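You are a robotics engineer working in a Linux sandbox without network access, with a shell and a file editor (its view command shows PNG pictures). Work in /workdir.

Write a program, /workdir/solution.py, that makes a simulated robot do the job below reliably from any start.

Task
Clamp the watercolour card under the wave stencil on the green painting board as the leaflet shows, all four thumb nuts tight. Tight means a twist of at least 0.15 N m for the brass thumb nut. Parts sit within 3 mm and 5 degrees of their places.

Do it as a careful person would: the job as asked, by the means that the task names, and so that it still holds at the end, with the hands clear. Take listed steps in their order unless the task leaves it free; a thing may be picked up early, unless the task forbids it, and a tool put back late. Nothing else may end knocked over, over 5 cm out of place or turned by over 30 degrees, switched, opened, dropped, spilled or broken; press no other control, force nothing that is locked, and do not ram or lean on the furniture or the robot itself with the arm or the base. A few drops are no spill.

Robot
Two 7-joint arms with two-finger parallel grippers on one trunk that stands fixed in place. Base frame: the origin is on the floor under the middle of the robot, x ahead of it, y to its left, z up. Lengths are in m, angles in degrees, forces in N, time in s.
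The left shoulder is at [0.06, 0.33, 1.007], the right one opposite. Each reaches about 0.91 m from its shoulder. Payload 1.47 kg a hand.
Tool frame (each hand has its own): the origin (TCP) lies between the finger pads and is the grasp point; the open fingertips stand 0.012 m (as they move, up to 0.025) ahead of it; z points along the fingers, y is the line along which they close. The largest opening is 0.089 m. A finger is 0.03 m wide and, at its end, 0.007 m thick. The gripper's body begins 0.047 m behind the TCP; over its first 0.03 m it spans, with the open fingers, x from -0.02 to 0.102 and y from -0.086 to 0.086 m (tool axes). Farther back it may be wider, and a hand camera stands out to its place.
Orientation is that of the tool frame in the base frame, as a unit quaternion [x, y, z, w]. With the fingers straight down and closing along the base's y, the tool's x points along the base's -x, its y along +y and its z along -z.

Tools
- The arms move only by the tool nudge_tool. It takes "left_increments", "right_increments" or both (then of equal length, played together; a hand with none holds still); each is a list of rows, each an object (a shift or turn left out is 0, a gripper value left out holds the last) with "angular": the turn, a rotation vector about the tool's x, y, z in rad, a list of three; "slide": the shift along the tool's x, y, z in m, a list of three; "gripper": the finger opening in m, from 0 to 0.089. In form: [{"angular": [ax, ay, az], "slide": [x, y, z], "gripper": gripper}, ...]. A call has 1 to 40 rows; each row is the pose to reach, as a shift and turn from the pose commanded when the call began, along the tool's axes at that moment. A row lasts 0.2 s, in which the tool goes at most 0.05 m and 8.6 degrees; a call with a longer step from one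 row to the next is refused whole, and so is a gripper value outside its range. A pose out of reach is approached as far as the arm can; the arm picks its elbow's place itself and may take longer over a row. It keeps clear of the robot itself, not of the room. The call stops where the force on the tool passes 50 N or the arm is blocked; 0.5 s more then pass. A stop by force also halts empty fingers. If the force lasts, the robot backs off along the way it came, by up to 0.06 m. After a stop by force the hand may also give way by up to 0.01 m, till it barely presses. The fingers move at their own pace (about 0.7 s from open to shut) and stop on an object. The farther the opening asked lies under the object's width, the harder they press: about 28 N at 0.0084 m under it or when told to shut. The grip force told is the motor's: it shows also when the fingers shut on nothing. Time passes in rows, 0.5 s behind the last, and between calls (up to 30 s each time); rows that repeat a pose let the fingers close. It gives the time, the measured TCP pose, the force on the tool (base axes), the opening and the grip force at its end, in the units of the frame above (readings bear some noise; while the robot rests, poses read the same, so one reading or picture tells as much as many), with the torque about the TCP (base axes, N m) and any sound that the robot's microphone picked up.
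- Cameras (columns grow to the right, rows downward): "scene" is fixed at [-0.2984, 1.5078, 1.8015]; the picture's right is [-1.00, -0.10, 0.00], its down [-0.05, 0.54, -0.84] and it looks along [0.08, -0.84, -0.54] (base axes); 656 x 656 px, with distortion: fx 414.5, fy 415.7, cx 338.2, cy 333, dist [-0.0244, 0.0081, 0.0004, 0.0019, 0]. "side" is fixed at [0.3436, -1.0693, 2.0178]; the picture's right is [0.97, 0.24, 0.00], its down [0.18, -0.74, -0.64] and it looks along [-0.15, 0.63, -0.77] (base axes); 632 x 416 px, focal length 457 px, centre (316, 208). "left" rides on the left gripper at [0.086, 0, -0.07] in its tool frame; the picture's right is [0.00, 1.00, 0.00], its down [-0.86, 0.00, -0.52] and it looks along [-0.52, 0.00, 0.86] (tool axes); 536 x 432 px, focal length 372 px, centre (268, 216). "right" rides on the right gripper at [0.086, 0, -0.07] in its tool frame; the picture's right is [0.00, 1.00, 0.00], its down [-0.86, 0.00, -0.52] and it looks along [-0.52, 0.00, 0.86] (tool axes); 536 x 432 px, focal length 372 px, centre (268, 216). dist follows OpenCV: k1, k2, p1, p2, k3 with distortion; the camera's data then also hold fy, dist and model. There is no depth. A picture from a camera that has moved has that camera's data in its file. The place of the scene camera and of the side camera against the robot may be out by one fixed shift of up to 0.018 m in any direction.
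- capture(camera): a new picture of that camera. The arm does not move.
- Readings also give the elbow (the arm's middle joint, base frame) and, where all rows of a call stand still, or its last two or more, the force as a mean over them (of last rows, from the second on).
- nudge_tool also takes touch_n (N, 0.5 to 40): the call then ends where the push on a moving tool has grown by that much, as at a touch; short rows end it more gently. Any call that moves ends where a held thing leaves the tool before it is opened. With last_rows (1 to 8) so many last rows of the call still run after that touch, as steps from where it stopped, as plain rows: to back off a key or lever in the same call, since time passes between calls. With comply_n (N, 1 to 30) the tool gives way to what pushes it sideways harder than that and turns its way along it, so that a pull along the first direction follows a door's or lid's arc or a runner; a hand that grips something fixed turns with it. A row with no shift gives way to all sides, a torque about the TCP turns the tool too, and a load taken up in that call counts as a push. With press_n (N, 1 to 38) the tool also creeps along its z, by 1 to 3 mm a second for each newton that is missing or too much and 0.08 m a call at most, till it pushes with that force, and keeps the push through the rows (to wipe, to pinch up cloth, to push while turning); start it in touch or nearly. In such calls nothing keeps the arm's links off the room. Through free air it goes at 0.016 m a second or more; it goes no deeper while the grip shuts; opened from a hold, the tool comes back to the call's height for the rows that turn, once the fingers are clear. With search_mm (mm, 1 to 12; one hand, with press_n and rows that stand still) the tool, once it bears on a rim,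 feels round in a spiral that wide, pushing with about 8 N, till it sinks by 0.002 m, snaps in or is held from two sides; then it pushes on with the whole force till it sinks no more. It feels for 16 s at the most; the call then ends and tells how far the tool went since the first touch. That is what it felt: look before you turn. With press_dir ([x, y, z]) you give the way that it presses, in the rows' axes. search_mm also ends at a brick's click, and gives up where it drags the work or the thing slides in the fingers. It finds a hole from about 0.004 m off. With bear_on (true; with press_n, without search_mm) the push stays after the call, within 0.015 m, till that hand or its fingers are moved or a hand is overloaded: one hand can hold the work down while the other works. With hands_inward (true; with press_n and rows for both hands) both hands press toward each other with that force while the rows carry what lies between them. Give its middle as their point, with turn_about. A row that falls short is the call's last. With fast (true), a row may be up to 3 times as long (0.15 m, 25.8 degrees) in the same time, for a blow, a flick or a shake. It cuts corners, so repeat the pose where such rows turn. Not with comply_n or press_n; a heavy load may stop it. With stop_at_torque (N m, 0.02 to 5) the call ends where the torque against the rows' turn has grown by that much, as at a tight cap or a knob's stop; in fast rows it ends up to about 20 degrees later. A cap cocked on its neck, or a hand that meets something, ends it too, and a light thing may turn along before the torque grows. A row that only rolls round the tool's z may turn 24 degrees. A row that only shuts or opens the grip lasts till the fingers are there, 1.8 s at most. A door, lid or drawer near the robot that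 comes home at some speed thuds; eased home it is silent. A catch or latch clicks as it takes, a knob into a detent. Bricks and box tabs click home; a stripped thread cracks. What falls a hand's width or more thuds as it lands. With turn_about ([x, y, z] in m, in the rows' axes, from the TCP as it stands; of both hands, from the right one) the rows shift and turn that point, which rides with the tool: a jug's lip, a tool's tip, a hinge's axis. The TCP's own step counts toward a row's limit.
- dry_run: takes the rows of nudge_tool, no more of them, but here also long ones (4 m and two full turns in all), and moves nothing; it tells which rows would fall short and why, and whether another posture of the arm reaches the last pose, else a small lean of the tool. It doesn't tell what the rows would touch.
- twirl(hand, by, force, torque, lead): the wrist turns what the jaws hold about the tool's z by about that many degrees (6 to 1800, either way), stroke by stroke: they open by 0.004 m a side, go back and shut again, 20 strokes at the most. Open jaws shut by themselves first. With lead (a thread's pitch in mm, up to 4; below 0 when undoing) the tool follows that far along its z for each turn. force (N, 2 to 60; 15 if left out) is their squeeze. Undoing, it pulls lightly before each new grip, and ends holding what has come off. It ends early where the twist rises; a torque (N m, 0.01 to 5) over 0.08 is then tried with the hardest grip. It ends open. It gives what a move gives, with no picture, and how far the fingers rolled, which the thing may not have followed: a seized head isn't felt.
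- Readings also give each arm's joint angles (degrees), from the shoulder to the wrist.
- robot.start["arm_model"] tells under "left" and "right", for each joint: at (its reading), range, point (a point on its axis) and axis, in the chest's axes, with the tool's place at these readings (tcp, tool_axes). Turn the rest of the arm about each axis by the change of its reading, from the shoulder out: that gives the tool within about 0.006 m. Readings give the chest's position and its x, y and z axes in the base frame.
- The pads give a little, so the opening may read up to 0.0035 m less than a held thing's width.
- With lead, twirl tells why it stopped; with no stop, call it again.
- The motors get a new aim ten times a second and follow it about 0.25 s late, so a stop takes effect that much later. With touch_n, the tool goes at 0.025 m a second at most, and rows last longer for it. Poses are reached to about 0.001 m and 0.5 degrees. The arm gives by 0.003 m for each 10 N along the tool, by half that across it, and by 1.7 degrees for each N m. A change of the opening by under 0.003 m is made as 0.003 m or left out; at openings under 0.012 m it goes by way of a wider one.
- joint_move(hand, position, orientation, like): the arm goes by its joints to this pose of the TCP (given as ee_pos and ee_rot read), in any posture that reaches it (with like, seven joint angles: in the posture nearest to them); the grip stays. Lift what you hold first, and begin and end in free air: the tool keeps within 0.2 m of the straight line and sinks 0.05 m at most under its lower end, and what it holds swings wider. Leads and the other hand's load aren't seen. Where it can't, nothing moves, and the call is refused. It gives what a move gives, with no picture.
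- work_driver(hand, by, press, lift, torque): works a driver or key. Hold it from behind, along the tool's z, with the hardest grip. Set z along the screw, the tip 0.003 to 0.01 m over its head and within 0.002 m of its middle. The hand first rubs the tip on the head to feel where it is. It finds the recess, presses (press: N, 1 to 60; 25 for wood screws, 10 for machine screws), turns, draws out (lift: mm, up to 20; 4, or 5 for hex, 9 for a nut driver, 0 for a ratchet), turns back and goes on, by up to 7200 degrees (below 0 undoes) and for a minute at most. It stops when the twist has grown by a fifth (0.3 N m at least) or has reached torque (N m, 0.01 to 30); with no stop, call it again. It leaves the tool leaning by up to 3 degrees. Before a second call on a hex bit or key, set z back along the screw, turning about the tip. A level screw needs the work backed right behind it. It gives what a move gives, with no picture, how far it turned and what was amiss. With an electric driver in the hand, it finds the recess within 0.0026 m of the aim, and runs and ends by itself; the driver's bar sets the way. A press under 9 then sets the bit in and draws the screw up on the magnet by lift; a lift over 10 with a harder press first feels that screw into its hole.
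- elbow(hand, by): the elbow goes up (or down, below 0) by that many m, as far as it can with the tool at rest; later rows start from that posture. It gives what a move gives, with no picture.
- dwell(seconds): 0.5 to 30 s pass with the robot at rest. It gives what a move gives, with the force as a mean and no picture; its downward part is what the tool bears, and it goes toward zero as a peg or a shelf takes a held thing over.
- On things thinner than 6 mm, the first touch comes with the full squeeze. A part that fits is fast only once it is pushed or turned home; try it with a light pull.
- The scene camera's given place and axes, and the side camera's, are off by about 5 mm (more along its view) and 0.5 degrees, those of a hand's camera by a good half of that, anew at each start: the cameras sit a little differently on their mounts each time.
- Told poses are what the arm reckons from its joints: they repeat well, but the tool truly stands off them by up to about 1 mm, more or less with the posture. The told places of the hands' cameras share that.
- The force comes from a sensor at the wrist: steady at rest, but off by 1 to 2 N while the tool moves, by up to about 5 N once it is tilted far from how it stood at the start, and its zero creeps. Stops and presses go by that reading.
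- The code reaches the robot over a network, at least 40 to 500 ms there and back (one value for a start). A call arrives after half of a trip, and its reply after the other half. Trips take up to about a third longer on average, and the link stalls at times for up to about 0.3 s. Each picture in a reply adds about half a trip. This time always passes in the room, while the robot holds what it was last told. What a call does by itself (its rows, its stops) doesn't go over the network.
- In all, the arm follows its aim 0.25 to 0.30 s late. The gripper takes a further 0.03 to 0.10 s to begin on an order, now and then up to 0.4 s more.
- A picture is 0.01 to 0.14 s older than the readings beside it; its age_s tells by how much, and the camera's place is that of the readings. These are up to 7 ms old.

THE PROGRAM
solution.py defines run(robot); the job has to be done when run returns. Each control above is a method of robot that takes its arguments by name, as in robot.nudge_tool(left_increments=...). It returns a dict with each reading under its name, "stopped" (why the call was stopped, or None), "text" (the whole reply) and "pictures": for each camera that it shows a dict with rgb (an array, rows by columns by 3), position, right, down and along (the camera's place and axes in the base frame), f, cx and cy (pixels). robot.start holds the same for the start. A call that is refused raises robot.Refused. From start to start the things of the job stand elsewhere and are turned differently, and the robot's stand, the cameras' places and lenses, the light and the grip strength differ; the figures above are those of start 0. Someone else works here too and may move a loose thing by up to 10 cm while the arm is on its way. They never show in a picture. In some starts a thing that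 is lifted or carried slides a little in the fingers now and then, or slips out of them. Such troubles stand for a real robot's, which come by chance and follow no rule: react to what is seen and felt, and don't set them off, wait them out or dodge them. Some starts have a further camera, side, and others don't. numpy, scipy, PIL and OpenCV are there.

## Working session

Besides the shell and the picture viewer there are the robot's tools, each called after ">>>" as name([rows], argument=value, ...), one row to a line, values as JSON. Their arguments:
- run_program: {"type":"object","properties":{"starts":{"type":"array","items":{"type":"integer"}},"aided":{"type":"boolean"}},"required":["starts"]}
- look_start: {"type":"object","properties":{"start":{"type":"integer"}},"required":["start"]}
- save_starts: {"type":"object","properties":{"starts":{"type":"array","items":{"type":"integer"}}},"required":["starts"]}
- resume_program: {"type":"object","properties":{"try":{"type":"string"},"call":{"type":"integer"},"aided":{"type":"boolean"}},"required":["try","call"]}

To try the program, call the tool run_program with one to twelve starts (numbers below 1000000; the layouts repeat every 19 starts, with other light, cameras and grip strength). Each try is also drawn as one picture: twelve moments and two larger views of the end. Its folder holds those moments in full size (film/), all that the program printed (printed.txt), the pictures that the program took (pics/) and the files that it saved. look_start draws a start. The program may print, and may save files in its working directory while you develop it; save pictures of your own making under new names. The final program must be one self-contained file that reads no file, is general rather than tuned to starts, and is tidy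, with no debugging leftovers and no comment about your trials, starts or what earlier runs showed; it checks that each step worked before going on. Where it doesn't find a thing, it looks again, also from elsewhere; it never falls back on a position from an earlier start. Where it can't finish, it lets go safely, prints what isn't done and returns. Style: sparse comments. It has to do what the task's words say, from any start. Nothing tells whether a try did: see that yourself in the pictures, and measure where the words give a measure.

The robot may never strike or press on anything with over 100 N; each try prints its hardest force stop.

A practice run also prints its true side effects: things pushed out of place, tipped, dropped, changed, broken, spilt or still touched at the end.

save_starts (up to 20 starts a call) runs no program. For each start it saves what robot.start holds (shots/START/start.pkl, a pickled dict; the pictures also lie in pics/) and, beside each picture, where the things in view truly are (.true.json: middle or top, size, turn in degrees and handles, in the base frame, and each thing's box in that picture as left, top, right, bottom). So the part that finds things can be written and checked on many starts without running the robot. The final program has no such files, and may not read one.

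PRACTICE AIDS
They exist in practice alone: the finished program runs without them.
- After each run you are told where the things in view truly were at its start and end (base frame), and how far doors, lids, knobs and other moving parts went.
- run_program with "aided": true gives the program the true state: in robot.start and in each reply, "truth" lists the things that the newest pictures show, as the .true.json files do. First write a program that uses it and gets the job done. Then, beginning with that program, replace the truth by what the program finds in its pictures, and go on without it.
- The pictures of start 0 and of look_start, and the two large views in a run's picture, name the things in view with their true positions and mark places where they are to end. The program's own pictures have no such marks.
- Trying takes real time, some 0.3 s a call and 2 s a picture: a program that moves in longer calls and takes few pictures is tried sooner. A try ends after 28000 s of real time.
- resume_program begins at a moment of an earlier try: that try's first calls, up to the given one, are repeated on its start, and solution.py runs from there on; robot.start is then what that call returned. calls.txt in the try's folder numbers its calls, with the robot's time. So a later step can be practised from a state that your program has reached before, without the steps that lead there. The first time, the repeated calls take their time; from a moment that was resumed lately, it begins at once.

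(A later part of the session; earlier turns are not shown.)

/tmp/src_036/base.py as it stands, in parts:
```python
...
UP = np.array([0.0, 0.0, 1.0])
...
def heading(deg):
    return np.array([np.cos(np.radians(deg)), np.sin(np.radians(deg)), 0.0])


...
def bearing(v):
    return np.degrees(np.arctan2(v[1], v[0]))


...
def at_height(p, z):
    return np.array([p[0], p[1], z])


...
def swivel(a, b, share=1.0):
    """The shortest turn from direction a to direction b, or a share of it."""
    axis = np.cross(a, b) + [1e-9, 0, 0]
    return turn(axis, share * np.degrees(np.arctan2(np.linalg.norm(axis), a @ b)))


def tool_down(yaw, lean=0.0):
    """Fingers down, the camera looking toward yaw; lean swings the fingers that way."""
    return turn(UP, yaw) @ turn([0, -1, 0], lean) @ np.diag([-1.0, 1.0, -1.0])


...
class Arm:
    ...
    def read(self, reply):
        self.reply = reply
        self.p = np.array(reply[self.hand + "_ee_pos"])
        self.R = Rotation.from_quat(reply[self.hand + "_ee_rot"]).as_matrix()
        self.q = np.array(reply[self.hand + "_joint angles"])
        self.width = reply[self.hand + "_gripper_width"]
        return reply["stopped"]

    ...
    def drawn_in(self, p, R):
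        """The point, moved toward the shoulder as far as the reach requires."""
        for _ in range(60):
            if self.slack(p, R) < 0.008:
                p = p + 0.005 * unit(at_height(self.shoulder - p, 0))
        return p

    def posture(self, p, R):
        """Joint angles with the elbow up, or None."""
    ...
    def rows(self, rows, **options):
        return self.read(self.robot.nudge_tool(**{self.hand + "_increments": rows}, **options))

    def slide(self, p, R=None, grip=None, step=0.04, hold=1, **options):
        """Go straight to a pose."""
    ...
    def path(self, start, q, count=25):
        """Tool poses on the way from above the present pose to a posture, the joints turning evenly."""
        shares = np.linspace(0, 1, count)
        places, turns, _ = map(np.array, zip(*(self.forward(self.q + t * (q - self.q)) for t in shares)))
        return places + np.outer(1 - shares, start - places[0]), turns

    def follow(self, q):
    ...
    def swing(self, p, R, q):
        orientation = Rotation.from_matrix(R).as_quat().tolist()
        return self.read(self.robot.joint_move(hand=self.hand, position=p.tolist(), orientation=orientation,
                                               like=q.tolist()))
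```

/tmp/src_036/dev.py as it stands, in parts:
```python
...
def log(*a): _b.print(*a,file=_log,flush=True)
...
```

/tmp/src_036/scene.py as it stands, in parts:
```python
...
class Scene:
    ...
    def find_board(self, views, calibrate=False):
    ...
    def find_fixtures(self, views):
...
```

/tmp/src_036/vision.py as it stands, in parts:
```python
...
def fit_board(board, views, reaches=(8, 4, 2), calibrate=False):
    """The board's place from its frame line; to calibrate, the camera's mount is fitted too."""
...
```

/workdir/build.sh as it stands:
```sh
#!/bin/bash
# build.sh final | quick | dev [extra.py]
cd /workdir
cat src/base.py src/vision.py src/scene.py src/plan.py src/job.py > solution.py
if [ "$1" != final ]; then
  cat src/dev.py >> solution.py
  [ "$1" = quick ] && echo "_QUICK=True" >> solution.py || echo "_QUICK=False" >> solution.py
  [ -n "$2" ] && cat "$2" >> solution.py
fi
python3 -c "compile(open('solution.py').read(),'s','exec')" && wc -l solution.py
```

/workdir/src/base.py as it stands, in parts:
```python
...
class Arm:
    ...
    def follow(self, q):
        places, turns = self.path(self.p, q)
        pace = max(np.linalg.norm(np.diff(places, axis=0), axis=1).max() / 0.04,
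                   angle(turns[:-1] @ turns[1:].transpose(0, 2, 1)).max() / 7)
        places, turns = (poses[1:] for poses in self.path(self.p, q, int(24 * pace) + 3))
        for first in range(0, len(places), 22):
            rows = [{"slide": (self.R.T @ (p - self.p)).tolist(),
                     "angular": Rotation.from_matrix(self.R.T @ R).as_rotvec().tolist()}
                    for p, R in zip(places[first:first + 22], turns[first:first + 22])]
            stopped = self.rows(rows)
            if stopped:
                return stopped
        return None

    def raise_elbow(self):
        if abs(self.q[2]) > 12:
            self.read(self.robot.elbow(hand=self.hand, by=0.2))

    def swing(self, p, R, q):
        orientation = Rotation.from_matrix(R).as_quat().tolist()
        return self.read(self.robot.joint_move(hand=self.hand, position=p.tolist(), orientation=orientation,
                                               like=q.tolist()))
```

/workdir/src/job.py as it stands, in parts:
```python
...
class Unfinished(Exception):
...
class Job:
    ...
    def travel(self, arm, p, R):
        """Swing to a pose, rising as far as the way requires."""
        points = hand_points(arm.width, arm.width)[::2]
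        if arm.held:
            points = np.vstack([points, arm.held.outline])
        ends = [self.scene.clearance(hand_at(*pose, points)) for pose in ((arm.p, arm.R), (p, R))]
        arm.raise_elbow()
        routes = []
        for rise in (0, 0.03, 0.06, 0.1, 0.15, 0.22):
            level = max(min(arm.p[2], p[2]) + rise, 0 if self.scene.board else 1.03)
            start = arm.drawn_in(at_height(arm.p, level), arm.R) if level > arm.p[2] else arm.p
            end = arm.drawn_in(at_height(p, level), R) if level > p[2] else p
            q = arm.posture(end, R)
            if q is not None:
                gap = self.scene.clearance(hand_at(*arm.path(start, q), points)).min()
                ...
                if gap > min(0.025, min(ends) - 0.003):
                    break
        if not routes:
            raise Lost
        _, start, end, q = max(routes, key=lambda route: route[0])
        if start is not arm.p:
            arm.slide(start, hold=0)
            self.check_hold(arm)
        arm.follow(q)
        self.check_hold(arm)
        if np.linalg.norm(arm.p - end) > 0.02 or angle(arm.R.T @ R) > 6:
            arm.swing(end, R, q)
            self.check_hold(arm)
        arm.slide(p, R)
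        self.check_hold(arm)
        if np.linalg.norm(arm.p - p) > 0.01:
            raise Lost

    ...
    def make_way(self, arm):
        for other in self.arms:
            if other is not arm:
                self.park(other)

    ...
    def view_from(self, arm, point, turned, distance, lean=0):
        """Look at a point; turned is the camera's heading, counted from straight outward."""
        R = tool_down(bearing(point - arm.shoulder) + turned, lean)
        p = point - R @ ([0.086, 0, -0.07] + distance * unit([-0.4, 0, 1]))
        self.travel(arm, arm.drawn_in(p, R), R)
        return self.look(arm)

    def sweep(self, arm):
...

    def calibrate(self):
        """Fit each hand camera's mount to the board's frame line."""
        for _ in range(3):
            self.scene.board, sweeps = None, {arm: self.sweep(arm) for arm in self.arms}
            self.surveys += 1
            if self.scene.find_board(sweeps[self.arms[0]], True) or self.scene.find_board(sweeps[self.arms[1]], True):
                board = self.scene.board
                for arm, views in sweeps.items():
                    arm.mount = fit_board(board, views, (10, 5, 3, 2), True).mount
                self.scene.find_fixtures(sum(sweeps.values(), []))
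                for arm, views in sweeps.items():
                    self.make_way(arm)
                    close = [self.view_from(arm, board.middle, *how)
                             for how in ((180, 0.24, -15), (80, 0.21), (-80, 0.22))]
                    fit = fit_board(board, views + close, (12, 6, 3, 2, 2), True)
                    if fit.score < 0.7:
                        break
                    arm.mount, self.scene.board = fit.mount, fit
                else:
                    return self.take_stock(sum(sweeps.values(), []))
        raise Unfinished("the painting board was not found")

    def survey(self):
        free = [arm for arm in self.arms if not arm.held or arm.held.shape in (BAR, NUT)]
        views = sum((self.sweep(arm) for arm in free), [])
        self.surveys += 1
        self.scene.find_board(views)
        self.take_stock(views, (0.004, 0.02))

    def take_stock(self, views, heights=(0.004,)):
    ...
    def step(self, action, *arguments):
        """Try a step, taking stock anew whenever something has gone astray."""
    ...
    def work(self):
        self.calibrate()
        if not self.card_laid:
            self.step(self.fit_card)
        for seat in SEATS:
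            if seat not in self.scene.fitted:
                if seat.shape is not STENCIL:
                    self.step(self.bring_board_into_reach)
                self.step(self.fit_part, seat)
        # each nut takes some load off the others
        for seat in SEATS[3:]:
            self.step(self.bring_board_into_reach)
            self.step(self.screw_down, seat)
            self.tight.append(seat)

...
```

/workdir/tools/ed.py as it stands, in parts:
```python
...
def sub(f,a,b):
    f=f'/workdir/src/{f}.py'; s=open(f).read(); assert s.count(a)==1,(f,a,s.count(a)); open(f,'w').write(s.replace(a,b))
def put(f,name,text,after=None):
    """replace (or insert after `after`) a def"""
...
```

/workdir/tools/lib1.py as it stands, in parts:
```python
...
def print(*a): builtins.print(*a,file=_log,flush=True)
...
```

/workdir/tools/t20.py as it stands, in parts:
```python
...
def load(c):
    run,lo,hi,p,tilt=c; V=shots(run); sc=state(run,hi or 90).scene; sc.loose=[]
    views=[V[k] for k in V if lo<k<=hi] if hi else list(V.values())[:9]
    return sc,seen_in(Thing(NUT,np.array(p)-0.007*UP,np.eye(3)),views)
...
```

View /workdir/runs/039_start138/film.png

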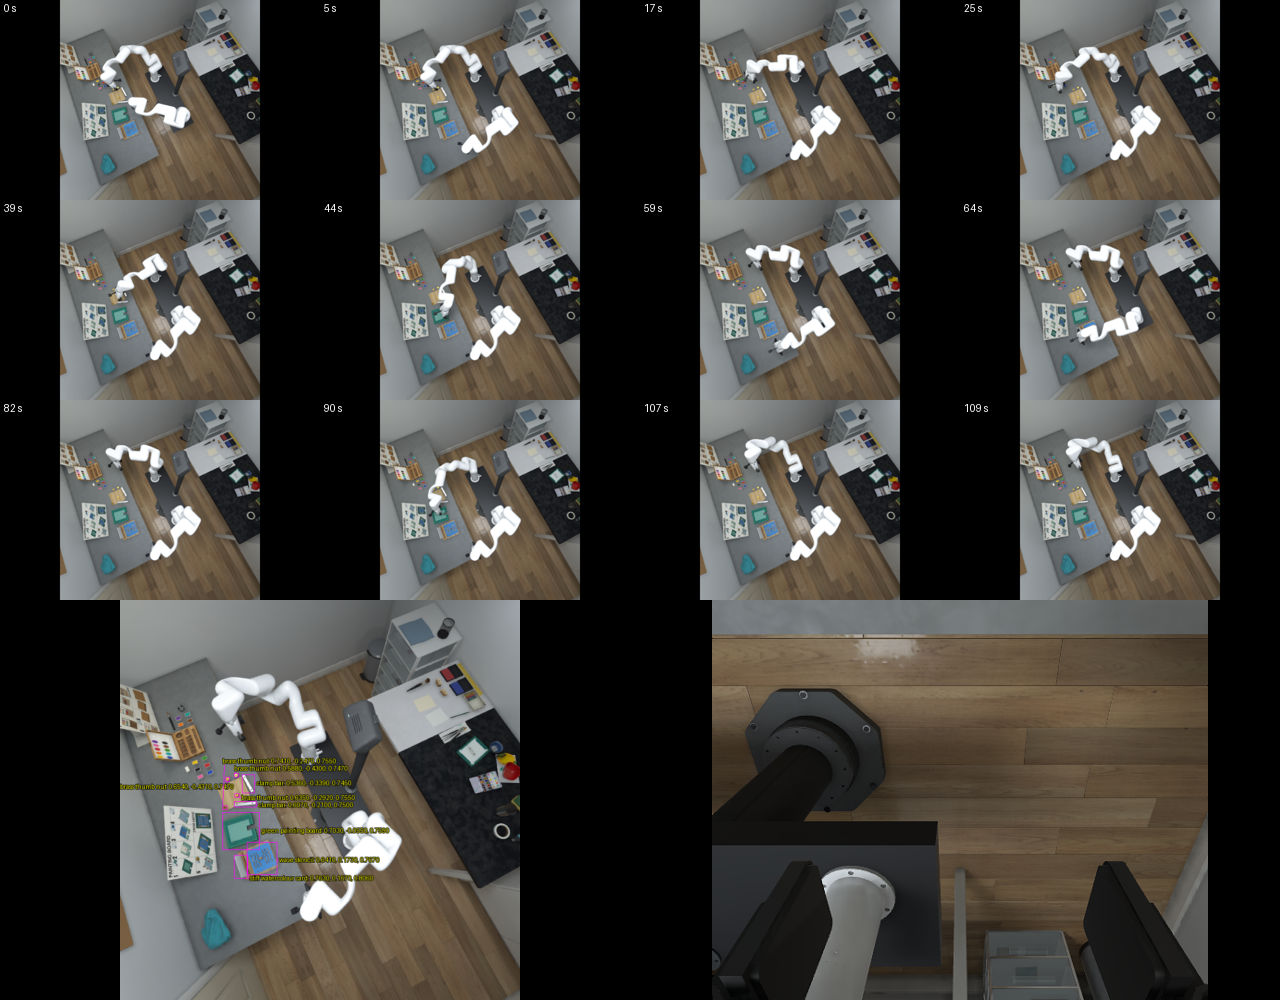

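```bash
cd /workdir && python3 - <<'E'
import pickle,glob,numpy as np
np.set_printoptions(suppress=True,linewidth=200,precision=3)
for f in sorted(glob.glob('shots/*/start.pkl'),key=lambda f:int(f.split('/')[1])):
    s=pickle.load(open(f,'rb'))
    print(f.split('/')[1],np.array(s['right_ee_pos']),np.array(s['right_joint angles']),np.array(s['left_ee_pos']),np.array(s['left_joint angles']))
print(s['arm_model']['right']['range'], s['arm_model']['right']['axis'])
E
for r in 031_start103 031_start110 036_start126; do echo $r; grep "J3 -\?1[0-9][0-9]" runs/$r/log.txt | cut -c1-200 | sed -n '1,3p;$p'; done
```

```text
0 [ 0.324 -0.631  0.993] [-29.3 -14.9 -17.7 127.3  -4.9  67.  135.5] [0.45  0.108 1.038] [  27.4   -5.8    2.2  111.8    0.3   74.  -150.4]
1 [ 0.37  -0.278  1.085] [  72.1  -47.2  -39.3  124.7  -27.8   94.7 -139.3] [0.387 0.057 1.06 ] [  36.5  -10.5    2.9  112.8    0.7   77.6 -140.7]
2 [ 0.4   -0.233  1.07 ] [  76.9  -38.1  -43.6  122.2  -25.3   87.6 -138.9] [0.453 0.092 0.993] [  28.    -3.     3.   115.9    0.4   66.9 -148.9]
3 [ 0.418 -0.197  1.071] [  80.9  -30.6  -46.5  117.8  -21.8   84.8 -139.2] [0.372 0.122 1.085] [  60.8  -21.9  -21.9  117.5   -8.    83.  -138.5]
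4 [ 0.442 -0.229  0.985] [  88.8  -37.   -61.1  127.5  -33.    75.2 -137.1] [0.442 0.136 0.997] [  40.1   -9.   -12.4  121.5   -2.2   67.4 -151.3]
5 [ 0.478 -0.283  1.018] [  70.7  -21.6  -55.9  119.7  -18.5   73.6 -157.9] [0.389 0.044 1.089] [  40.3   -8.1    0.7  105.8    0.1   82.4 -139. ]
6 [ 0.407 -0.22   1.044] [  78.1  -36.1  -45.9  125.   -25.4   82.7 -138.3] [0.42  0.195 1.052] [  38.5  -19.2  -15.2  121.6   -5.1   77.1 -154.7]
7 [ 0.456 -0.341  0.997] [  71.8  -36.4  -59.9  126.   -31.9   76.5 -154.2] [0.383 0.08  1.083] [  39.8  -13.5   -1.8  112.1   -0.3   81.5 -141.8]
8 [ 0.465 -0.239  0.999] [  94.4  -38.3  -65.8  121.7  -35.1   78.8 -137.8] [0.451 0.103 1.029] [  27.5   -5.     2.6  112.2    0.2   72.8 -150. ]
9 [ 0.389 -0.25   1.059] [  74.1  -41.8  -42.5  126.2  -26.8   87.5 -139.2] [0.373 0.119 1.09 ] [  60.4  -21.1  -21.3  116.2   -7.5   83.6 -138.9]
10 [ 0.39  -0.248  1.087] [  75.6  -40.9  -41.6  121.   -25.8   91.7 -139.2] [0.442 0.136 1.008] [  55.4  -10.3  -26.5  120.    -4.9   69.4 -149. ]
11 [ 0.438 -0.15   0.997] [  83.4  -18.6  -52.1  123.1  -15.5   69.3 -141.6] [0.443 0.263 1.052] [  69.2  -28.6  -47.3  120.1  -20.9   80.8 -150.9]
12 [ 0.411 -0.212  1.051] [  79.2  -34.2  -46.2  122.8  -24.2   82.9 -138.5] [0.446 0.122 1.052] [  41.1   -8.1  -11.9  111.5   -1.7   76.5 -150.3]
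13 [ 0.399 -0.235  1.06 ] [  76.1  -38.6  -43.7  124.1  -25.7   86.1 -139. ] [0.389 0.044 1.048] [  35.    -8.5    5.6  112.8    0.8   75.6 -139.7]
14 [ 0.4   -0.233  1.064] [  76.2  -38.1  -43.5  123.3  -25.4   86.6 -139.1] [0.433 0.163 1.062] [  39.8  -14.1  -13.7  115.5   -3.4   78.2 -152.8]
15 [ 0.494 -0.23   0.992] [  76.3  -11.3  -59.5  118.7  -10.6   67.4 -158.6] [0.443 0.132 0.992] [  40.2   -8.3  -12.1  121.5   -1.9   66.6 -151.2]
16 [ 0.436 -0.252  1.009] [  89.1  -44.6  -58.7  125.7  -37.2   83.2 -135.2] [0.37  0.129 1.086] [  61.   -23.2  -22.3  118.2   -8.7   83.5 -138.6]
17 [ 0.341 -0.615  1.03 ] [-54.2 -15.3   7.9 122.3   2.1  72.9 132.8] [0.415 0.204 1.059] [  38.   -20.6  -15.3  121.6   -5.5   78.4 -155.3]
18 [ 0.428 -0.312  1.01 ] [  67.4  -37.8  -51.1  129.1  -29.2   78.5 -150.8] [0.458 0.067 0.989] [  28.6    0.7    4.9  112.6   -0.1   66.8 -146.4]
138 [ 0.556 -0.335  1.004] [ 105.   -35.8  -86.8  104.2  -36.4   80.3 -153.9] [0.39  0.04  1.089] [  40.2   -7.5    1.1  105.2    0.2   82.3 -138.7]
[[-175.0, 175.0], [-116.0, 118.0], [-175.0, 175.0], [-3.0, 181.0], [-175.0, 175.0], [-95.0, 178.0], [-175.0, 175.0]] [[0.0, 0.0, 1.0], [-0.9657, -0.2596, 0.0], [0.1518, -0.5646, 0.8113], [-0.2637, 0.7679, 0.5838], [0.8861, 0.432, -0.168], [-0.4385, 0.8988, -0.0017], [0.0013, -0.0012, -1.0]]
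031_start103
18#9  = follow right [ 560.1 -420.3 1059.7] R(y180 t31) F[-0.2  0.3  0.1] w88.8 J3 -126 J7 -43  [ 117.   43. -126.   -3.   35.   11.  -24.]
24#13  = follow right [ 720.3 -360.3 1060.8] R(y180 t31) F[0.  0.  0.1] w88.8 J3 -120 J7 15  [ 130.  -38. -120.   -1.  -31.    4.   19.]
30#17  = follow right [ 720.5 -119.4 1059.8] R(y180 t31) F[ 0.2 -0.4  0.3] w88.8 J3 -123 J7 46  [ 139.  -54. -123.   -3.  -35.   12.   18.]
92#54  = follow right [508.4  62.5 874.6] R(y121 t0) F[ 0.1 -0.3  0.1] w88.8 J3 -116 J7 127  [ 134.  -78. -116.   -2.  -45.   12.   26.]
031_start110
21#10  = follow right [ 559.8 -419.6 1059.4] R(y180 t31) F[ 0.1  0.  -0.2] w88.9 J3 -129 J7 -41  [ 121.   41. -129.   -2.   32.    9.  -22.]
26#14  = follow right [ 720.8 -359.9 1061.2] R(y180 t31) F[0.  0.2 0. ] w88.9 J3 -131 J7 11  [ 138.  -34. -131.   -1.  -24.    3.   15.]
34#18  = follow right [ 720.1 -119.4 1059.7] R(y-180 t31) F[0.  0.5 0.5] w88.9 J3 -127 J7 44  [ 141.  -52. -127.   -3.  -32.   10.   16.]
92#51  = follow right [619.9   7.4 894.8] R(y-149 t15) F[ 0.2 -0.3  0.4] w88.9 J3 -122 J7 27  [ 137.  -74. -122.   -3.  -48.   12.   27.]
036_start126
22#10  = follow right [ 560.4 -419.4 1060.2] R(y-180 t31) F[-0.2 -0.1  0.4] w88.9 J3 133 J7 3  [-129.   38.  133.   -0.  -30.    1.   22.]
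28#14  = follow right [ 719.6 -360.6 1059.7] R(y180 t31) F[ 0.2 -0.3  0.7] w88.9 J3 125 J7 -21  [-134.  -36.  125.   -1.   27.    5.  -16.]
36#18  = follow right [ 720.3 -119.6 1060.3] R(y180 t31) F[-0.2  0.   0.6] w88.9 J3 133 J7 10  [-143.  -50.  133.    0.   30.    0.  -17.]
422#186   = follow right [628.6  67.4 919.8] R(y-45 t0) F[ 0.5 -0.5 -0.4] w88.9 J3 124 J7 -114  [-161. -118.  124.   -2.   48.    8.  -15.]
```

```bash
cd /workdir && grep -B4 -A3 "REFUSED nudge_tool" runs/0*/log.txt | cut -c1-230
```

```text
runs/026_start88/log.txt-      card 506 1458.9 [0.643, 0.032, 0.757] -85.0 0 tcp [0.3997, 0.5004, 1.0805] 0.0887 0.1 dist 619.1
runs/026_start88/log.txt-      truth brass thumb nu [0.547, -0.264, 0.805] 37.0 2
runs/026_start88/log.txt-1459#507   = refit_held <NUT [ 0.2  0.  27.5] y90.0 t178.6 s0.57> pitch 1.4
runs/026_start88/log.txt-      card 508 1460.3 [0.643, 0.032, 0.757] -85.0 0 tcp [0.3997, 0.5004, 1.0805] 0.0887 0.1 dist 619.1
runs/026_start88/log.txt:REFUSED nudge_tool row 1 steps farther than a row can; nothing moved
runs/026_start88/log.txt-1460#509    ! rows Refused row 1 steps farther than a row can; nothing moved line 53
runs/026_start88/log.txt-1460#509   ! line_up Refused row 1 steps farther than a row can; nothing moved line 53
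runs/026_start88/log.txt-1460#509  ! fit_part Refused row 1 steps farther than a row can; nothing moved line 53
--
runs/026_start91/log.txt-      truth brass thumb nu [0.612, -0.119, 0.801] -2.0 56
runs/026_start91/log.txt-1535#558   = refit_held <NUT [-3.8 -0.  34.6] y90.0 t180.0 s0.40> pitch 0.0
runs/026_start91/log.txt-      card 559 1537.8 [0.641, 0.024, 0.757] -84.0 0 tcp [0.3989, 0.5002, 1.0805] 0.0696 0.0 dist 624.5
runs/026_start91/log.txt-      truth brass thumb nu [0.612, -0.119, 0.831] -2.0 56
runs/026_start91/log.txt:REFUSED nudge_tool row 1 steps farther than a row can; nothing moved
runs/026_start91/log.txt-1538#560    ! rows Refused row 1 steps farther than a row can; nothing moved line 53
runs/026_start91/log.txt-1538#560   ! line_up Refused row 1 steps farther than a row can; nothing moved line 53
runs/026_start91/log.txt-1538#560  ! fit_part Refused row 1 steps farther than a row can; nothing moved line 53
--
runs/027_start92/log.txt-      card 473 1380.4 [0.54, 0.028, 0.757] 4.0 0 tcp [0.3997, 0.5003, 1.0801] 0.0889 0.1 dist 589.2
runs/027_start92/log.txt-      truth brass thumb nu [0.56, -0.269, 0.805] 110.0 1
runs/027_start92/log.txt-1380#474   = refit_held <NUT [ 1.4 -0.2 27.1] y90.0 t176.5 s0.55> pitch -3.5
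runs/027_start92/log.txt-      card 475 1381.9 [0.54, 0.028, 0.757] 4.0 0 tcp [0.3997, 0.5003, 1.0801] 0.0889 0.0 dist 589.2
runs/027_start92/log.txt:REFUSED nudge_tool row 1 steps farther than a row can; nothing moved
runs/027_start92/log.txt-1382#476    ! rows Refused row 1 steps farther than a row can; nothing moved line 53
runs/027_start92/log.txt-1382#476   ! line_up Refused row 1 steps farther than a row can; nothing moved line 53
runs/027_start92/log.txt-1382#476  ! fit_part Refused row 1 steps farther than a row can; nothing moved line 53
--
runs/039_start138/log.txt-39#20  = follow right [ 560.  -180.3 1061.2] R(y-180 t31) F[ 0.  -0.1  0.3] w88.9 J3 -117 J7 -2  [ 109.   41. -117.   -1.   44.    3.  -32.]
runs/039_start138/log.txt-44#24  = follow right [ 580.5   19.6 1059.8] R(y-180 t31) F[-0.2 -0.2  0.5] w88.9 J3 -113 J7 66  [ 125.  -34. -113.   -2.  -25.   11.   14.]
runs/039_start138/log.txt-53#29  = follow right [ 400.1 -499.3 1079.9] R(y-180 t0) F[0.2 0.2 0.3] w88.9 J3 -149 J7 -38  [ 142.   42. -149.   -0.   12.    1.  -11.]
runs/039_start138/log.txt-90#48  = follow right [669.4 -68.8 897.3] R(y-157 t15) F[0.2 0.  0.4] w88.9 J3 -123 J7 26  [ 138.  -77. -123.   -3.  -48.   12.   26.]
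runs/039_start138/log.txt:REFUSED nudge_tool row 1 steps farther than a row can; nothing moved
runs/039_start138/log.txt-100#54    ! rows Refused row 1 steps farther than a row can; nothing moved line 53
runs/039_start138/log.txt-100#54   ! follow Refused row 1 steps farther than a row can; nothing moved line 53
runs/039_start138/log.txt-100#54  ! calibrate Refused row 1 steps farther than a row can; nothing moved line 53
```

>>> save_starts(starts=[103,110,126,100,101,102,104,105,106,107,108,109,111,120,121,122,123,124,125,127])

```text
shots/103: start.pkl, pics/000_scene.true.json, pics/000_right.true.json, pics/000_left.true.json, pics/000_side.true.json
shots/110: start.pkl, pics/000_scene.true.json, pics/000_right.true.json, pics/000_left.true.json, pics/000_side.true.json
shots/126: start.pkl, pics/000_scene.true.json, pics/000_right.true.json, pics/000_left.true.json, pics/000_side.true.json
shots/100: start.pkl, pics/000_scene.true.json, pics/000_right.true.json, pics/000_left.true.json, pics/000_side.true.json
shots/101: start.pkl, pics/000_scene.true.json, pics/000_right.true.json, pics/000_left.true.json, pics/000_side.true.json
shots/102: start.pkl, pics/000_scene.true.json, pics/000_right.true.json, pics/000_left.true.json, pics/000_side.true.json
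shots/104: start.pkl, pics/000_scene.true.json, pics/000_right.true.json, pics/000_left.true.json, pics/000_side.true.json
shots/105: start.pkl, pics/000_scene.true.json, pics/000_right.true.json, pics/000_left.true.json, pics/000_side.true.json
shots/106: start.pkl, pics/000_scene.true.json, pics/000_right.true.json, pics/000_left.true.json, pics/000_side.true.json
shots/107: start.pkl, pics/000_scene.true.json, pics/000_right.true.json, pics/000_left.true.json, pics/000_side.true.json
shots/108: start.pkl, pics/000_scene.true.json, pics/000_right.true.json, pics/000_left.true.json, pics/000_side.true.json
shots/109: start.pkl, pics/000_scene.true.json, pics/000_right.true.json, pics/000_left.true.json, pics/000_side.true.json
shots/111: start.pkl, pics/000_scene.true.json, pics/000_right.true.json, pics/000_left.true.json, pics/000_side.true.json
shots/120: start.pkl, pics/000_scene.true.json, pics/000_right.true.json, pics/000_left.true.json, pics/000_side.true.json
shots/121: start.pkl, pics/000_scene.true.json, pics/000_right.true.json, pics/000_left.true.json, pics/000_side.true.json
shots/122: start.pkl, pics/000_scene.true.json, pics/000_right.true.json, pics/000_left.true.json, pics/000_side.true.json
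shots/123: start.pkl, pics/000_scene.true.json, pics/000_right.true.json, pics/000_left.true.json, pics/000_side.true.json
shots/124: start.pkl, pics/000_scene.true.json, pics/000_right.true.json, pics/000_left.true.json, pics/000_side.true.json
shots/125: start.pkl, pics/000_scene.true.json, pics/000_right.true.json, pics/000_left.true.json, pics/000_side.true.json
shots/127: start.pkl, pics/000_scene.true.json, pics/000_right.true.json, pics/000_left.true.json, pics/000_side.true.json
```

```bash
cd /workdir && python3 - <<'E'
import pickle,glob,numpy as np
np.set_printoptions(suppress=True,linewidth=200,precision=3)
for f in sorted(glob.glob('shots/1??/start.pkl'),key=lambda f:int(f.split('/')[1])):
    s=pickle.load(open(f,'rb'))
    print(f.split('/')[1],np.array(s['right_ee_pos']),np.array(s['right_joint angles']),np.array(s['left_ee_pos']),np.array(s['left_joint angles']))
E
cat tools/ed.py; cat src/exp8.py; sed -n 495,512p runs/026_start88/calls.txt; grep -n "14[45][0-9]#" runs/026_start88/log.txt | cut -c1-220 | tail
```

```text
100 [ 0.444 -0.282  0.995] [  71.8  -31.9  -54.2  128.2  -26.5   73.7 -149.8] [0.446 0.125 1.022] [  40.7   -8.2  -11.9  116.5   -1.8   71.5 -150.5]
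101 [ 0.425 -0.184  1.028] [  81.6  -27.9  -49.6  123.   -21.    76.8 -139.3] [0.441 0.141 1.044] [  41.9  -10.8  -14.1  115.4   -2.7   75.1 -151.2]
102 [ 0.387 -0.254  1.081] [  74.8  -42.3  -41.4  122.8  -26.4   91.3 -139. ] [0.374 0.117 1.078] [  60.7  -21.   -21.7  117.9   -7.6   81.7 -138.5]
103 [ 0.567 -0.295  1.004] [ 113.4  -39.8  -87.7  101.2  -40.1   82.8 -147.6] [0.449 0.112 1.021] [  32.    -6.3   -2.6  115.    -0.3   71.2 -150.5]
104 [ 0.423 -0.187  1.026] [  81.2  -28.5  -49.2  123.7  -21.8   76.8 -139.1] [0.435 0.157 1.03 ] [  39.8  -13.   -13.6  119.9   -3.2   72.8 -152.5]
105 [ 0.415 -0.204  1.059] [  80.1  -32.4  -46.5  120.7  -23.1   83.4 -138.8] [0.424 0.186 1.026] [  38.8  -17.5  -15.1  124.4   -4.7   72.5 -154.2]
106 [ 0.456 -0.661  1.065] [-27.5   7.5 -13.5  92.    1.8  80.6 138.8] [0.356 0.163 1.09 ] [  58.1  -29.1  -21.3  121.9  -10.2   85.6 -139.9]
107 [ 0.429 -0.174  1.06 ] [  83.9  -26.1  -49.3  116.8  -19.8   81.3 -139.2] [0.426 0.18  1.079] [  38.8  -16.7  -14.   115.1   -4.    81.1 -154. ]
108 [ 0.422 -0.342  1.022] [  64.4  -40.6  -50.4  127.9  -30.4   82.  -153.4] [0.378 0.1   1.083] [  50.7  -17.1  -12.5  115.    -3.7   81.7 -140.8]
109 [ 0.409 -0.216  1.046] [  78.7  -35.2  -46.3  124.2  -24.9   82.5 -138.4] [0.479 0.129 0.981] [  18.2   -1.3    7.4  116.     0.    65.3 -154.4]
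110 [ 0.558 -0.322  0.985] [ 108.6  -45.1  -84.5  105.   -45.3   83.3 -146.8] [0.434 0.16  1.016] [  39.6  -13.2  -13.7  122.3   -3.3   70.6 -152.7]
111 [ 0.424 -0.185  1.032] [  81.4  -28.1  -49.   122.6  -21.3   77.5 -139.2] [0.441 0.139 1.064] [  51.5  -11.2  -22.4  112.    -4.3   78.4 -149.7]
120 [ 0.435 -0.158  1.055] [  85.8  -22.7  -50.9  115.5  -17.8   79.8 -139.7] [0.428 0.176 1.032] [  39.2  -16.   -14.5  122.1   -4.2   73.4 -153.5]
121 [ 0.469 -0.355  1.051] [-60.4 -21.9  48.  116.9  16.3  78.5 162.2] [0.456 0.081 1.043] [  28.9   -2.3    3.1  107.     0.1   75.4 -147.9]
122 [ 0.393 -0.243  1.059] [  75.   -40.4  -43.   125.3  -26.4   87.  -138.9] [0.449 0.115 0.998] [  31.9   -5.9   -2.8  118.3   -0.3   67.7 -150.7]
123 [ 0.392 -0.246  1.084] [  75.8  -40.5  -41.9  121.4  -25.7   91.  -139.1] [0.45 0.11 1.01] [  26.8   -5.7    2.6  116.     0.2   69.6 -150.7]
124 [ 0.422 -0.26   1.034] [  86.6  -46.7  -54.   124.5  -36.1   87.9 -135.3] [0.444 0.13  1.037] [  55.1   -9.8  -25.4  114.9   -4.3   74.1 -148.7]
125 [ 0.421 -0.191  1.065] [  81.7  -29.7  -47.4  118.2  -21.5   83.3 -139.1] [0.406 0.221 1.063] [  36.9  -23.5  -15.8  123.2   -6.3   79.6 -156.4]
126 [ 0.52  -0.308  1.018] [ -83.2   34.7  103.8  110.2  -34.1   80.9 -150.5] [0.434 0.159 0.991] [  39.2  -12.3  -13.6  125.6   -3.2   66.4 -152.8]
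127 [ 0.449 -0.323  1.034] [  65.2  -31.3  -51.3  122.4  -24.4   79.4 -157. ] [0.385 0.071 1.052] [  39.9  -12.4   -1.2  116.    -0.3   76.4 -141.2]
138 [ 0.556 -0.335  1.004] [ 105.   -35.8  -86.8  104.2  -36.4   80.3 -153.9] [0.39  0.04  1.089] [  40.2   -7.5    1.1  105.2    0.2   82.3 -138.7]
import re
def sub(f,a,b):
    f=f'/workdir/src/{f}.py'; s=open(f).read(); assert s.count(a)==1,(f,a,s.count(a)); open(f,'w').write(s.replace(a,b))
def put(f,name,text,after=None):
    """replace (or insert after `after`) a def"""
    f=f'/workdir/src/{f}.py'; s=open(f).read(); text=text.strip('\n')+'\n'
    m=re.search(r'^( *)def %s\(.*?\n(?=\n*(?:\1\S|\S)|\n*\Z)'%(after or name),s,re.S|re.M) if 0 else None
    L=s.split('\n'); i=[k for k,l in enumerate(L) if re.match(r' *def %s\('%(after or name),l)]; assert len(i)==1,(name,i); i=i[0]
    ind=len(L[i])-len(L[i].lstrip()); j=i+1
    while j<len(L) and (not L[j].strip() or len(L[j])-len(L[j].lstrip())>ind): j+=1
    while not L[j-1].strip(): j-=1
    new=text.rstrip('\n').split('\n') if text.strip() else []
    gap=['']*(1 if ind else 2)
    L=L[:j]+gap+new+L[j:] if after else (L[:i]+new+L[j:] if new else L[:i-len(gap)]+L[j:])
    open(f,'w').write('\n'.join(L))
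def _EXP(j):
    j.step(j.fit_card)
495 1440.9 s nudge_tool
496 1442.2 s nudge_tool
497 1443.6 s nudge_tool
498 1444.9 s elbow
499 1446.5 s nudge_tool
500 1447.6 s nudge_tool
501 1449.2 s nudge_tool
502 1449.5 s capture
503 1451.6 s nudge_tool
504 1455.5 s nudge_tool
505 1457.1 s nudge_tool
506 1458.9 s nudge_tool
507 1459.0 s capture
508 1460.3 s elbow
509 1461.6 s elbow
510 1466.0 s nudge_tool
511 1467.1 s nudge_tool
512 1467.3 s capture
735:1441#495   = rows ['touch_n'] right [ 546.  -264.   779.9] R(y90 t17) F[ 0.  -0.5  1.1] w26.0 J3 -18 J7 114 stopped in row 10 (right hand): the force on the tool changed by as mu 
739:1444#497  > pick_up (<NUT [ 545.6 -270.8  748. ] y90.0 t0.0 s0.50> <NUT [68. 52. 30.] y0.0 t0.0 s0.00>)
744:1449#502   = refit_part <NUT [ 546.9 -265.5  748. ] y0.0 t0.0 s0.64> 0.64
747:1456#504   = rows ['touch_n'] right [ 547.  -265.9  775.5] R(y80 t0) F[-0.4 -0.6  1.1] w42.8 J3 -14 J7 101  
750:1457#505   = note_hold True <NUT [-0.3 -0.  27.4] y90.0 t179.9 s0.64> w25.6
753:1459#507   = refit_held <NUT [ 0.2  0.  27.5] y90.0 t178.6 s0.57> pitch 1.4
```

```bash
cd /workdir && rm -rf /tmp/src_039 && cp -r src /tmp/src_039 && python3 - <<'E'
import sys; sys.path.insert(0,'tools')
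from ed import *
put('base','raise_elbow','''
    def raise_elbow(self):
        if abs(self.q[2]) > 12:
            self.read(self.robot.elbow(hand=self.hand, by=0.2))
        if abs(self.q[2]) > 90:
            self.unwind()

    def unwind(self):
        """Turn a flipped shoulder back, where the upper arm stands upright and the hand hardly moves for it."""
        azimuth, R = bearing(self.p - self.shoulder), swivel(self.R[:, 2], -UP) @ self.R
        p = at_height(self.shoulder + 0.48 * heading(azimuth), 1.06)
        self.slide(self.drawn_in(at_height(self.p, p[2]), self.R), hold=0)
        self.slide(p, R)
        R = tool_down(azimuth + 180)
        with suppress(self.robot.Refused):
            self.swing(p, R, self.posture(p, R))
''')
sub('base','''            stopped = self.rows(rows)
            if stopped:
                return stopped
        return None
''','''            if self.rows(rows):
                break
''')
sub('job','''        arm.follow(q)
''','''        with suppress(self.robot.Refused):
            arm.follow(q)
''')
put('job','calibrate','''
    def calibrate(self):
        """Fit each hand camera's mount to the board's frame line, and take stock."""
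        scene = self.scene
        scene.board = None
        sweeps = {arm: self.sweep(arm) for arm in self.arms}
        self.surveys += 1
        if not any(scene.find_board(views, True) for views in sweeps.values()):
            raise Lost
        board = scene.board
        for arm, views in sweeps.items():
            arm.mount = fit_board(board, views, (10, 5, 3, 2), True).mount
        scene.find_fixtures(sum(sweeps.values(), []))
        for arm, views in sweeps.items():
            self.make_way(arm)
            close = [self.view_from(arm, board.middle, *how) for how in ((180, 0.24, -15), (80, 0.21), (-80, 0.22))]
            fit = fit_board(board, views + close, (12, 6, 3, 2, 2), True)
            if fit.score < 0.7:
                raise Lost
            arm.mount, scene.board = fit.mount, fit
        self.take_stock(sum(sweeps.values(), []))

    def get_bearings(self):
        for _ in range(4):
            with suppress(Lost, self.robot.Refused):
                return self.calibrate()
        raise Unfinished("the painting board was not found")
''')
sub('job','''        self.calibrate()
        if not self.card_laid:
            self.step(self.fit_card)
''','''        self.get_bearings()
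        if not self.card_laid:
            self.step(self.fit_card)
''')
E
cat > src/exp11.py <<'E'
def _EXP(j):
    for arm in j.arms: log(arm.hand, arm.q)
    j.get_bearings()
    for arm in j.arms: log(arm.hand, arm.q)
E
sed -i 's/^_wrap(Arm,.swing.*/_wrap(Arm,"swing",lambda r,s,*a:_st(s)+str(s.q))\n_wrap(Arm,"raise_elbow",lambda r,s:str(s.q) if abs(s.q[2])>40 else None)/' src/dev.py
./build.sh dev src/exp11.py; awk 'length>120' src/{base,vision,scene,plan,job}.py
```

```text
1931 solution.py
```

>>> run_program(starts=[138,103,110,126], aided=true)

```text
start 138: the program ran to its end; ended at 157 s after 76 calls; force stops 0; side effects: none; picture: runs/042_start138/film.png
truly, at the start (base frame, m): green painting board middle [0.703, -0.055, 0.759], turned -98.0 degrees; stiff watercolour card middle [0.763, 0.167, 0.806], turned 177.0 degrees; wave stencil middle [0.641, 0.173, 0.767], turned -93.0 degrees; clamp bar middle [0.607, -0.21, 0.75], turned 71.0 degrees; clamp bar middle [0.536, -0.339, 0.745], turned -174.0 degrees; brass thumb nut middle [0.588, -0.43, 0.747], turned -87.0 degrees; brass thumb nut middle [0.635, -0.292, 0.755], turned -11.0 degrees; brass thumb nut middle [0.654, -0.431, 0.747], turned 50.0 degrees; brass thumb nut middle [0.741, -0.247, 0.755], turned 44.0 degrees; clamp board middle [0.65, -0.315, 0.744], turned -90.0 degrees; large blue pan middle [0.747, -0.532, 0.748], turned -88.0 degrees; large red pan middle [0.747, -0.592, 0.748], turned -94.0 degrees; large pink pan middle [0.82, -0.532, 0.748], turned -84.0 degrees; large black pan middle [0.82, -0.592, 0.748], turned -87.0 degrees; large green pan middle [0.747, -0.652, 0.748], turned -84.0 degrees
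truly, at the end (base frame, m): green painting board middle [0.703, -0.055, 0.759], turned -98.0 degrees; stiff watercolour card middle [0.763, 0.167, 0.806], turned 177.0 degrees; wave stencil middle [0.641, 0.173, 0.767], turned -93.0 degrees; clamp bar middle [0.607, -0.21, 0.75], turned 71.0 degrees; clamp bar middle [0.536, -0.339, 0.745], turned -174.0 degrees; brass thumb nut middle [0.588, -0.43, 0.747], turned -87.0 degrees; brass thumb nut middle [0.635, -0.292, 0.755], turned -11.0 degrees; brass thumb nut middle [0.654, -0.431, 0.747], turned 50.0 degrees; brass thumb nut middle [0.741, -0.247, 0.755], turned 44.0 degrees

start 103: the program ran to its end; ended at 173 s after 92 calls; force stops 0; side effects: none; picture: runs/042_start103/film.png
truly, at the start (base frame, m): green painting board middle [0.512, 0.056, 0.759], turned 177.0 degrees; stiff watercolour card middle [0.694, 0.275, 0.806], turned 180.0 degrees; wave stencil middle [0.572, 0.275, 0.767], turned -90.0 degrees; clamp bar middle [0.6, -0.149, 0.753], turned -90.0 degrees; clamp bar middle [0.666, -0.248, 0.753], turned 180.0 degrees; brass thumb nut middle [0.483, -0.16, 0.747], turned -97.0 degrees; brass thumb nut middle [0.602, -0.314, 0.749], turned -15.0 degrees; brass thumb nut middle [0.505, -0.333, 0.747], turned 179.0 degrees; brass thumb nut middle [0.781, -0.236, 0.747], turned 2.0 degrees; clamp board middle [0.6, -0.215, 0.744], turned -90.0 degrees; large blue pan middle [0.697, -0.432, 0.748], turned -88.0 degrees; large red pan middle [0.697, -0.492, 0.748], turned -94.0 degrees; large pink pan middle [0.77, -0.432, 0.748], turned -84.0 degrees; stencil rest middle [0.6, 0.275, 0.754], turned -90.0 degrees; large black pan middle [0.77, -0.492, 0.748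], turned -87.0 degrees; large green pan middle [0.697, -0.552, 0.748], turned -84.0 degrees
truly, at the end (base frame, m): green painting board middle [0.512, 0.056, 0.759], turned 177.0 degrees; stiff watercolour card middle [0.694, 0.275, 0.806], turned 180.0 degrees; wave stencil middle [0.572, 0.275, 0.767], turned -90.0 degrees; clamp bar middle [0.6, -0.149, 0.753], turned -90.0 degrees; clamp bar middle [0.666, -0.248, 0.753], turned 180.0 degrees; brass thumb nut middle [0.483, -0.16, 0.747], turned -97.0 degrees; brass thumb nut middle [0.602, -0.314, 0.749], turned -15.0 degrees; brass thumb nut middle [0.781, -0.236, 0.747], turned 2.0 degrees; large red pan middle [0.697, -0.492, 0.748], turned -94.0 degrees; large green pan middle [0.697, -0.552, 0.748], turned -84.0 degrees

start 110: the program ran to its end; ended at 160 s after 77 calls; force stops 0; side effects: none; picture: runs/042_start110/film.png
truly, at the start (base frame, m): green painting board middle [0.652, 0.026, 0.759], turned -85.0 degrees; stiff watercolour card middle [0.703, 0.251, 0.806], turned 173.0 degrees; wave stencil middle [0.582, 0.266, 0.767], turned -97.0 degrees; clamp bar middle [0.641, -0.33, 0.745], turned 93.0 degrees; clamp bar middle [0.494, -0.166, 0.751], turned 151.0 degrees; brass thumb nut middle [0.624, -0.268, 0.755], turned 74.0 degrees; brass thumb nut middle [0.665, -0.192, 0.755], turned 127.0 degrees; brass thumb nut middle [0.613, -0.119, 0.752], turned 1.0 degrees; brass thumb nut middle [0.739, -0.164, 0.747], turned -138.0 degrees; clamp board middle [0.6, -0.215, 0.744], turned -90.0 degrees; large blue pan middle [0.697, -0.432, 0.748], turned -88.0 degrees; large red pan middle [0.697, -0.492, 0.748], turned -94.0 degrees; large pink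 pan middle [0.77, -0.432, 0.748], turned -84.0 degrees; stencil rest middle [0.61, 0.263, 0.754], turned -97.0 degrees; large green pan middle [0.697, -0.552, 0.748], turned -84.0 degrees; large black pan middle [0.77, -0.492, 0.748], turned -87.0 degrees
truly, at the end (base frame, m): green painting board middle [0.652, 0.026, 0.759], turned -85.0 degrees; stiff watercolour card middle [0.703, 0.251, 0.806], turned 173.0 degrees; wave stencil middle [0.582, 0.266, 0.767], turned -97.0 degrees; clamp bar middle [0.641, -0.33, 0.745], turned 93.0 degrees; clamp bar middle [0.494, -0.166, 0.751], turned 151.0 degrees; brass thumb nut middle [0.624, -0.268, 0.755], turned 74.0 degrees; brass thumb nut middle [0.665, -0.192, 0.755], turned 127.0 degrees; brass thumb nut middle [0.613, -0.119, 0.752], turned 1.0 degrees; brass thumb nut middle [0.739, -0.164, 0.747], turned -138.0 degrees; large red pan middle [0.697, -0.492, 0.748], turned -94.0 degrees; large green pan middle [0.697, -0.552, 0.748], turned -84.0 degrees

start 126: the program ran to its end; ended at 167 s after 78 calls; force stops 0; side effects: none; picture: runs/042_start126/film.png
truly, at the start (base frame, m): green painting board middle [0.642, 0.032, 0.759], turned -84.0 degrees; stiff watercolour card middle [0.711, 0.255, 0.806], turned 175.0 degrees; wave stencil middle [0.59, 0.266, 0.767], turned -95.0 degrees; clamp bar middle [0.481, -0.135, 0.751], turned 99.0 degrees; clamp bar middle [0.652, -0.118, 0.751], turned 105.0 degrees; brass thumb nut middle [0.634, -0.225, 0.755], turned -177.0 degrees; brass thumb nut middle [0.623, -0.295, 0.755], turned -101.0 degrees; brass thumb nut middle [0.514, -0.333, 0.747], turned 22.0 degrees; brass thumb nut middle [0.75, -0.24, 0.747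], turned 55.0 degrees; clamp board middle [0.6, -0.215, 0.744], turned -90.0 degrees; stencil rest middle [0.618, 0.263, 0.754], turned -95.0 degrees; large blue pan middle [0.697, -0.432, 0.748], turned -88.0 degrees; large red pan middle [0.697, -0.492, 0.748], turned -94.0 degrees; large pink pan middle [0.77, -0.432, 0.748], turned -84.0 degrees; large green pan middle [0.697, -0.552, 0.748], turned -84.0 degrees; large black pan middle [0.77, -0.492, 0.748], turned -87.0 degrees
truly, at the end (base frame, m): green painting board middle [0.642, 0.032, 0.759], turned -84.0 degrees; stiff watercolour card middle [0.711, 0.255, 0.806], turned 175.0 degrees; wave stencil middle [0.59, 0.266, 0.767], turned -95.0 degrees; clamp bar middle [0.481, -0.135, 0.751], turned 99.0 degrees; clamp bar middle [0.652, -0.118, 0.751], turned 105.0 degrees; brass thumb nut middle [0.634, -0.225, 0.755], turned -177.0 degrees; brass thumb nut middle [0.623, -0.295, 0.755], turned -101.0 degrees; brass thumb nut middle [0.514, -0.333, 0.747], turned 22.0 degrees; brass thumb nut middle [0.75, -0.24, 0.747], turned 55.0 degrees; large red pan middle [0.697, -0.492, 0.748], turned -94.0 degrees; large green pan middle [0.697, -0.552, 0.748], turned -84.0 degrees
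```

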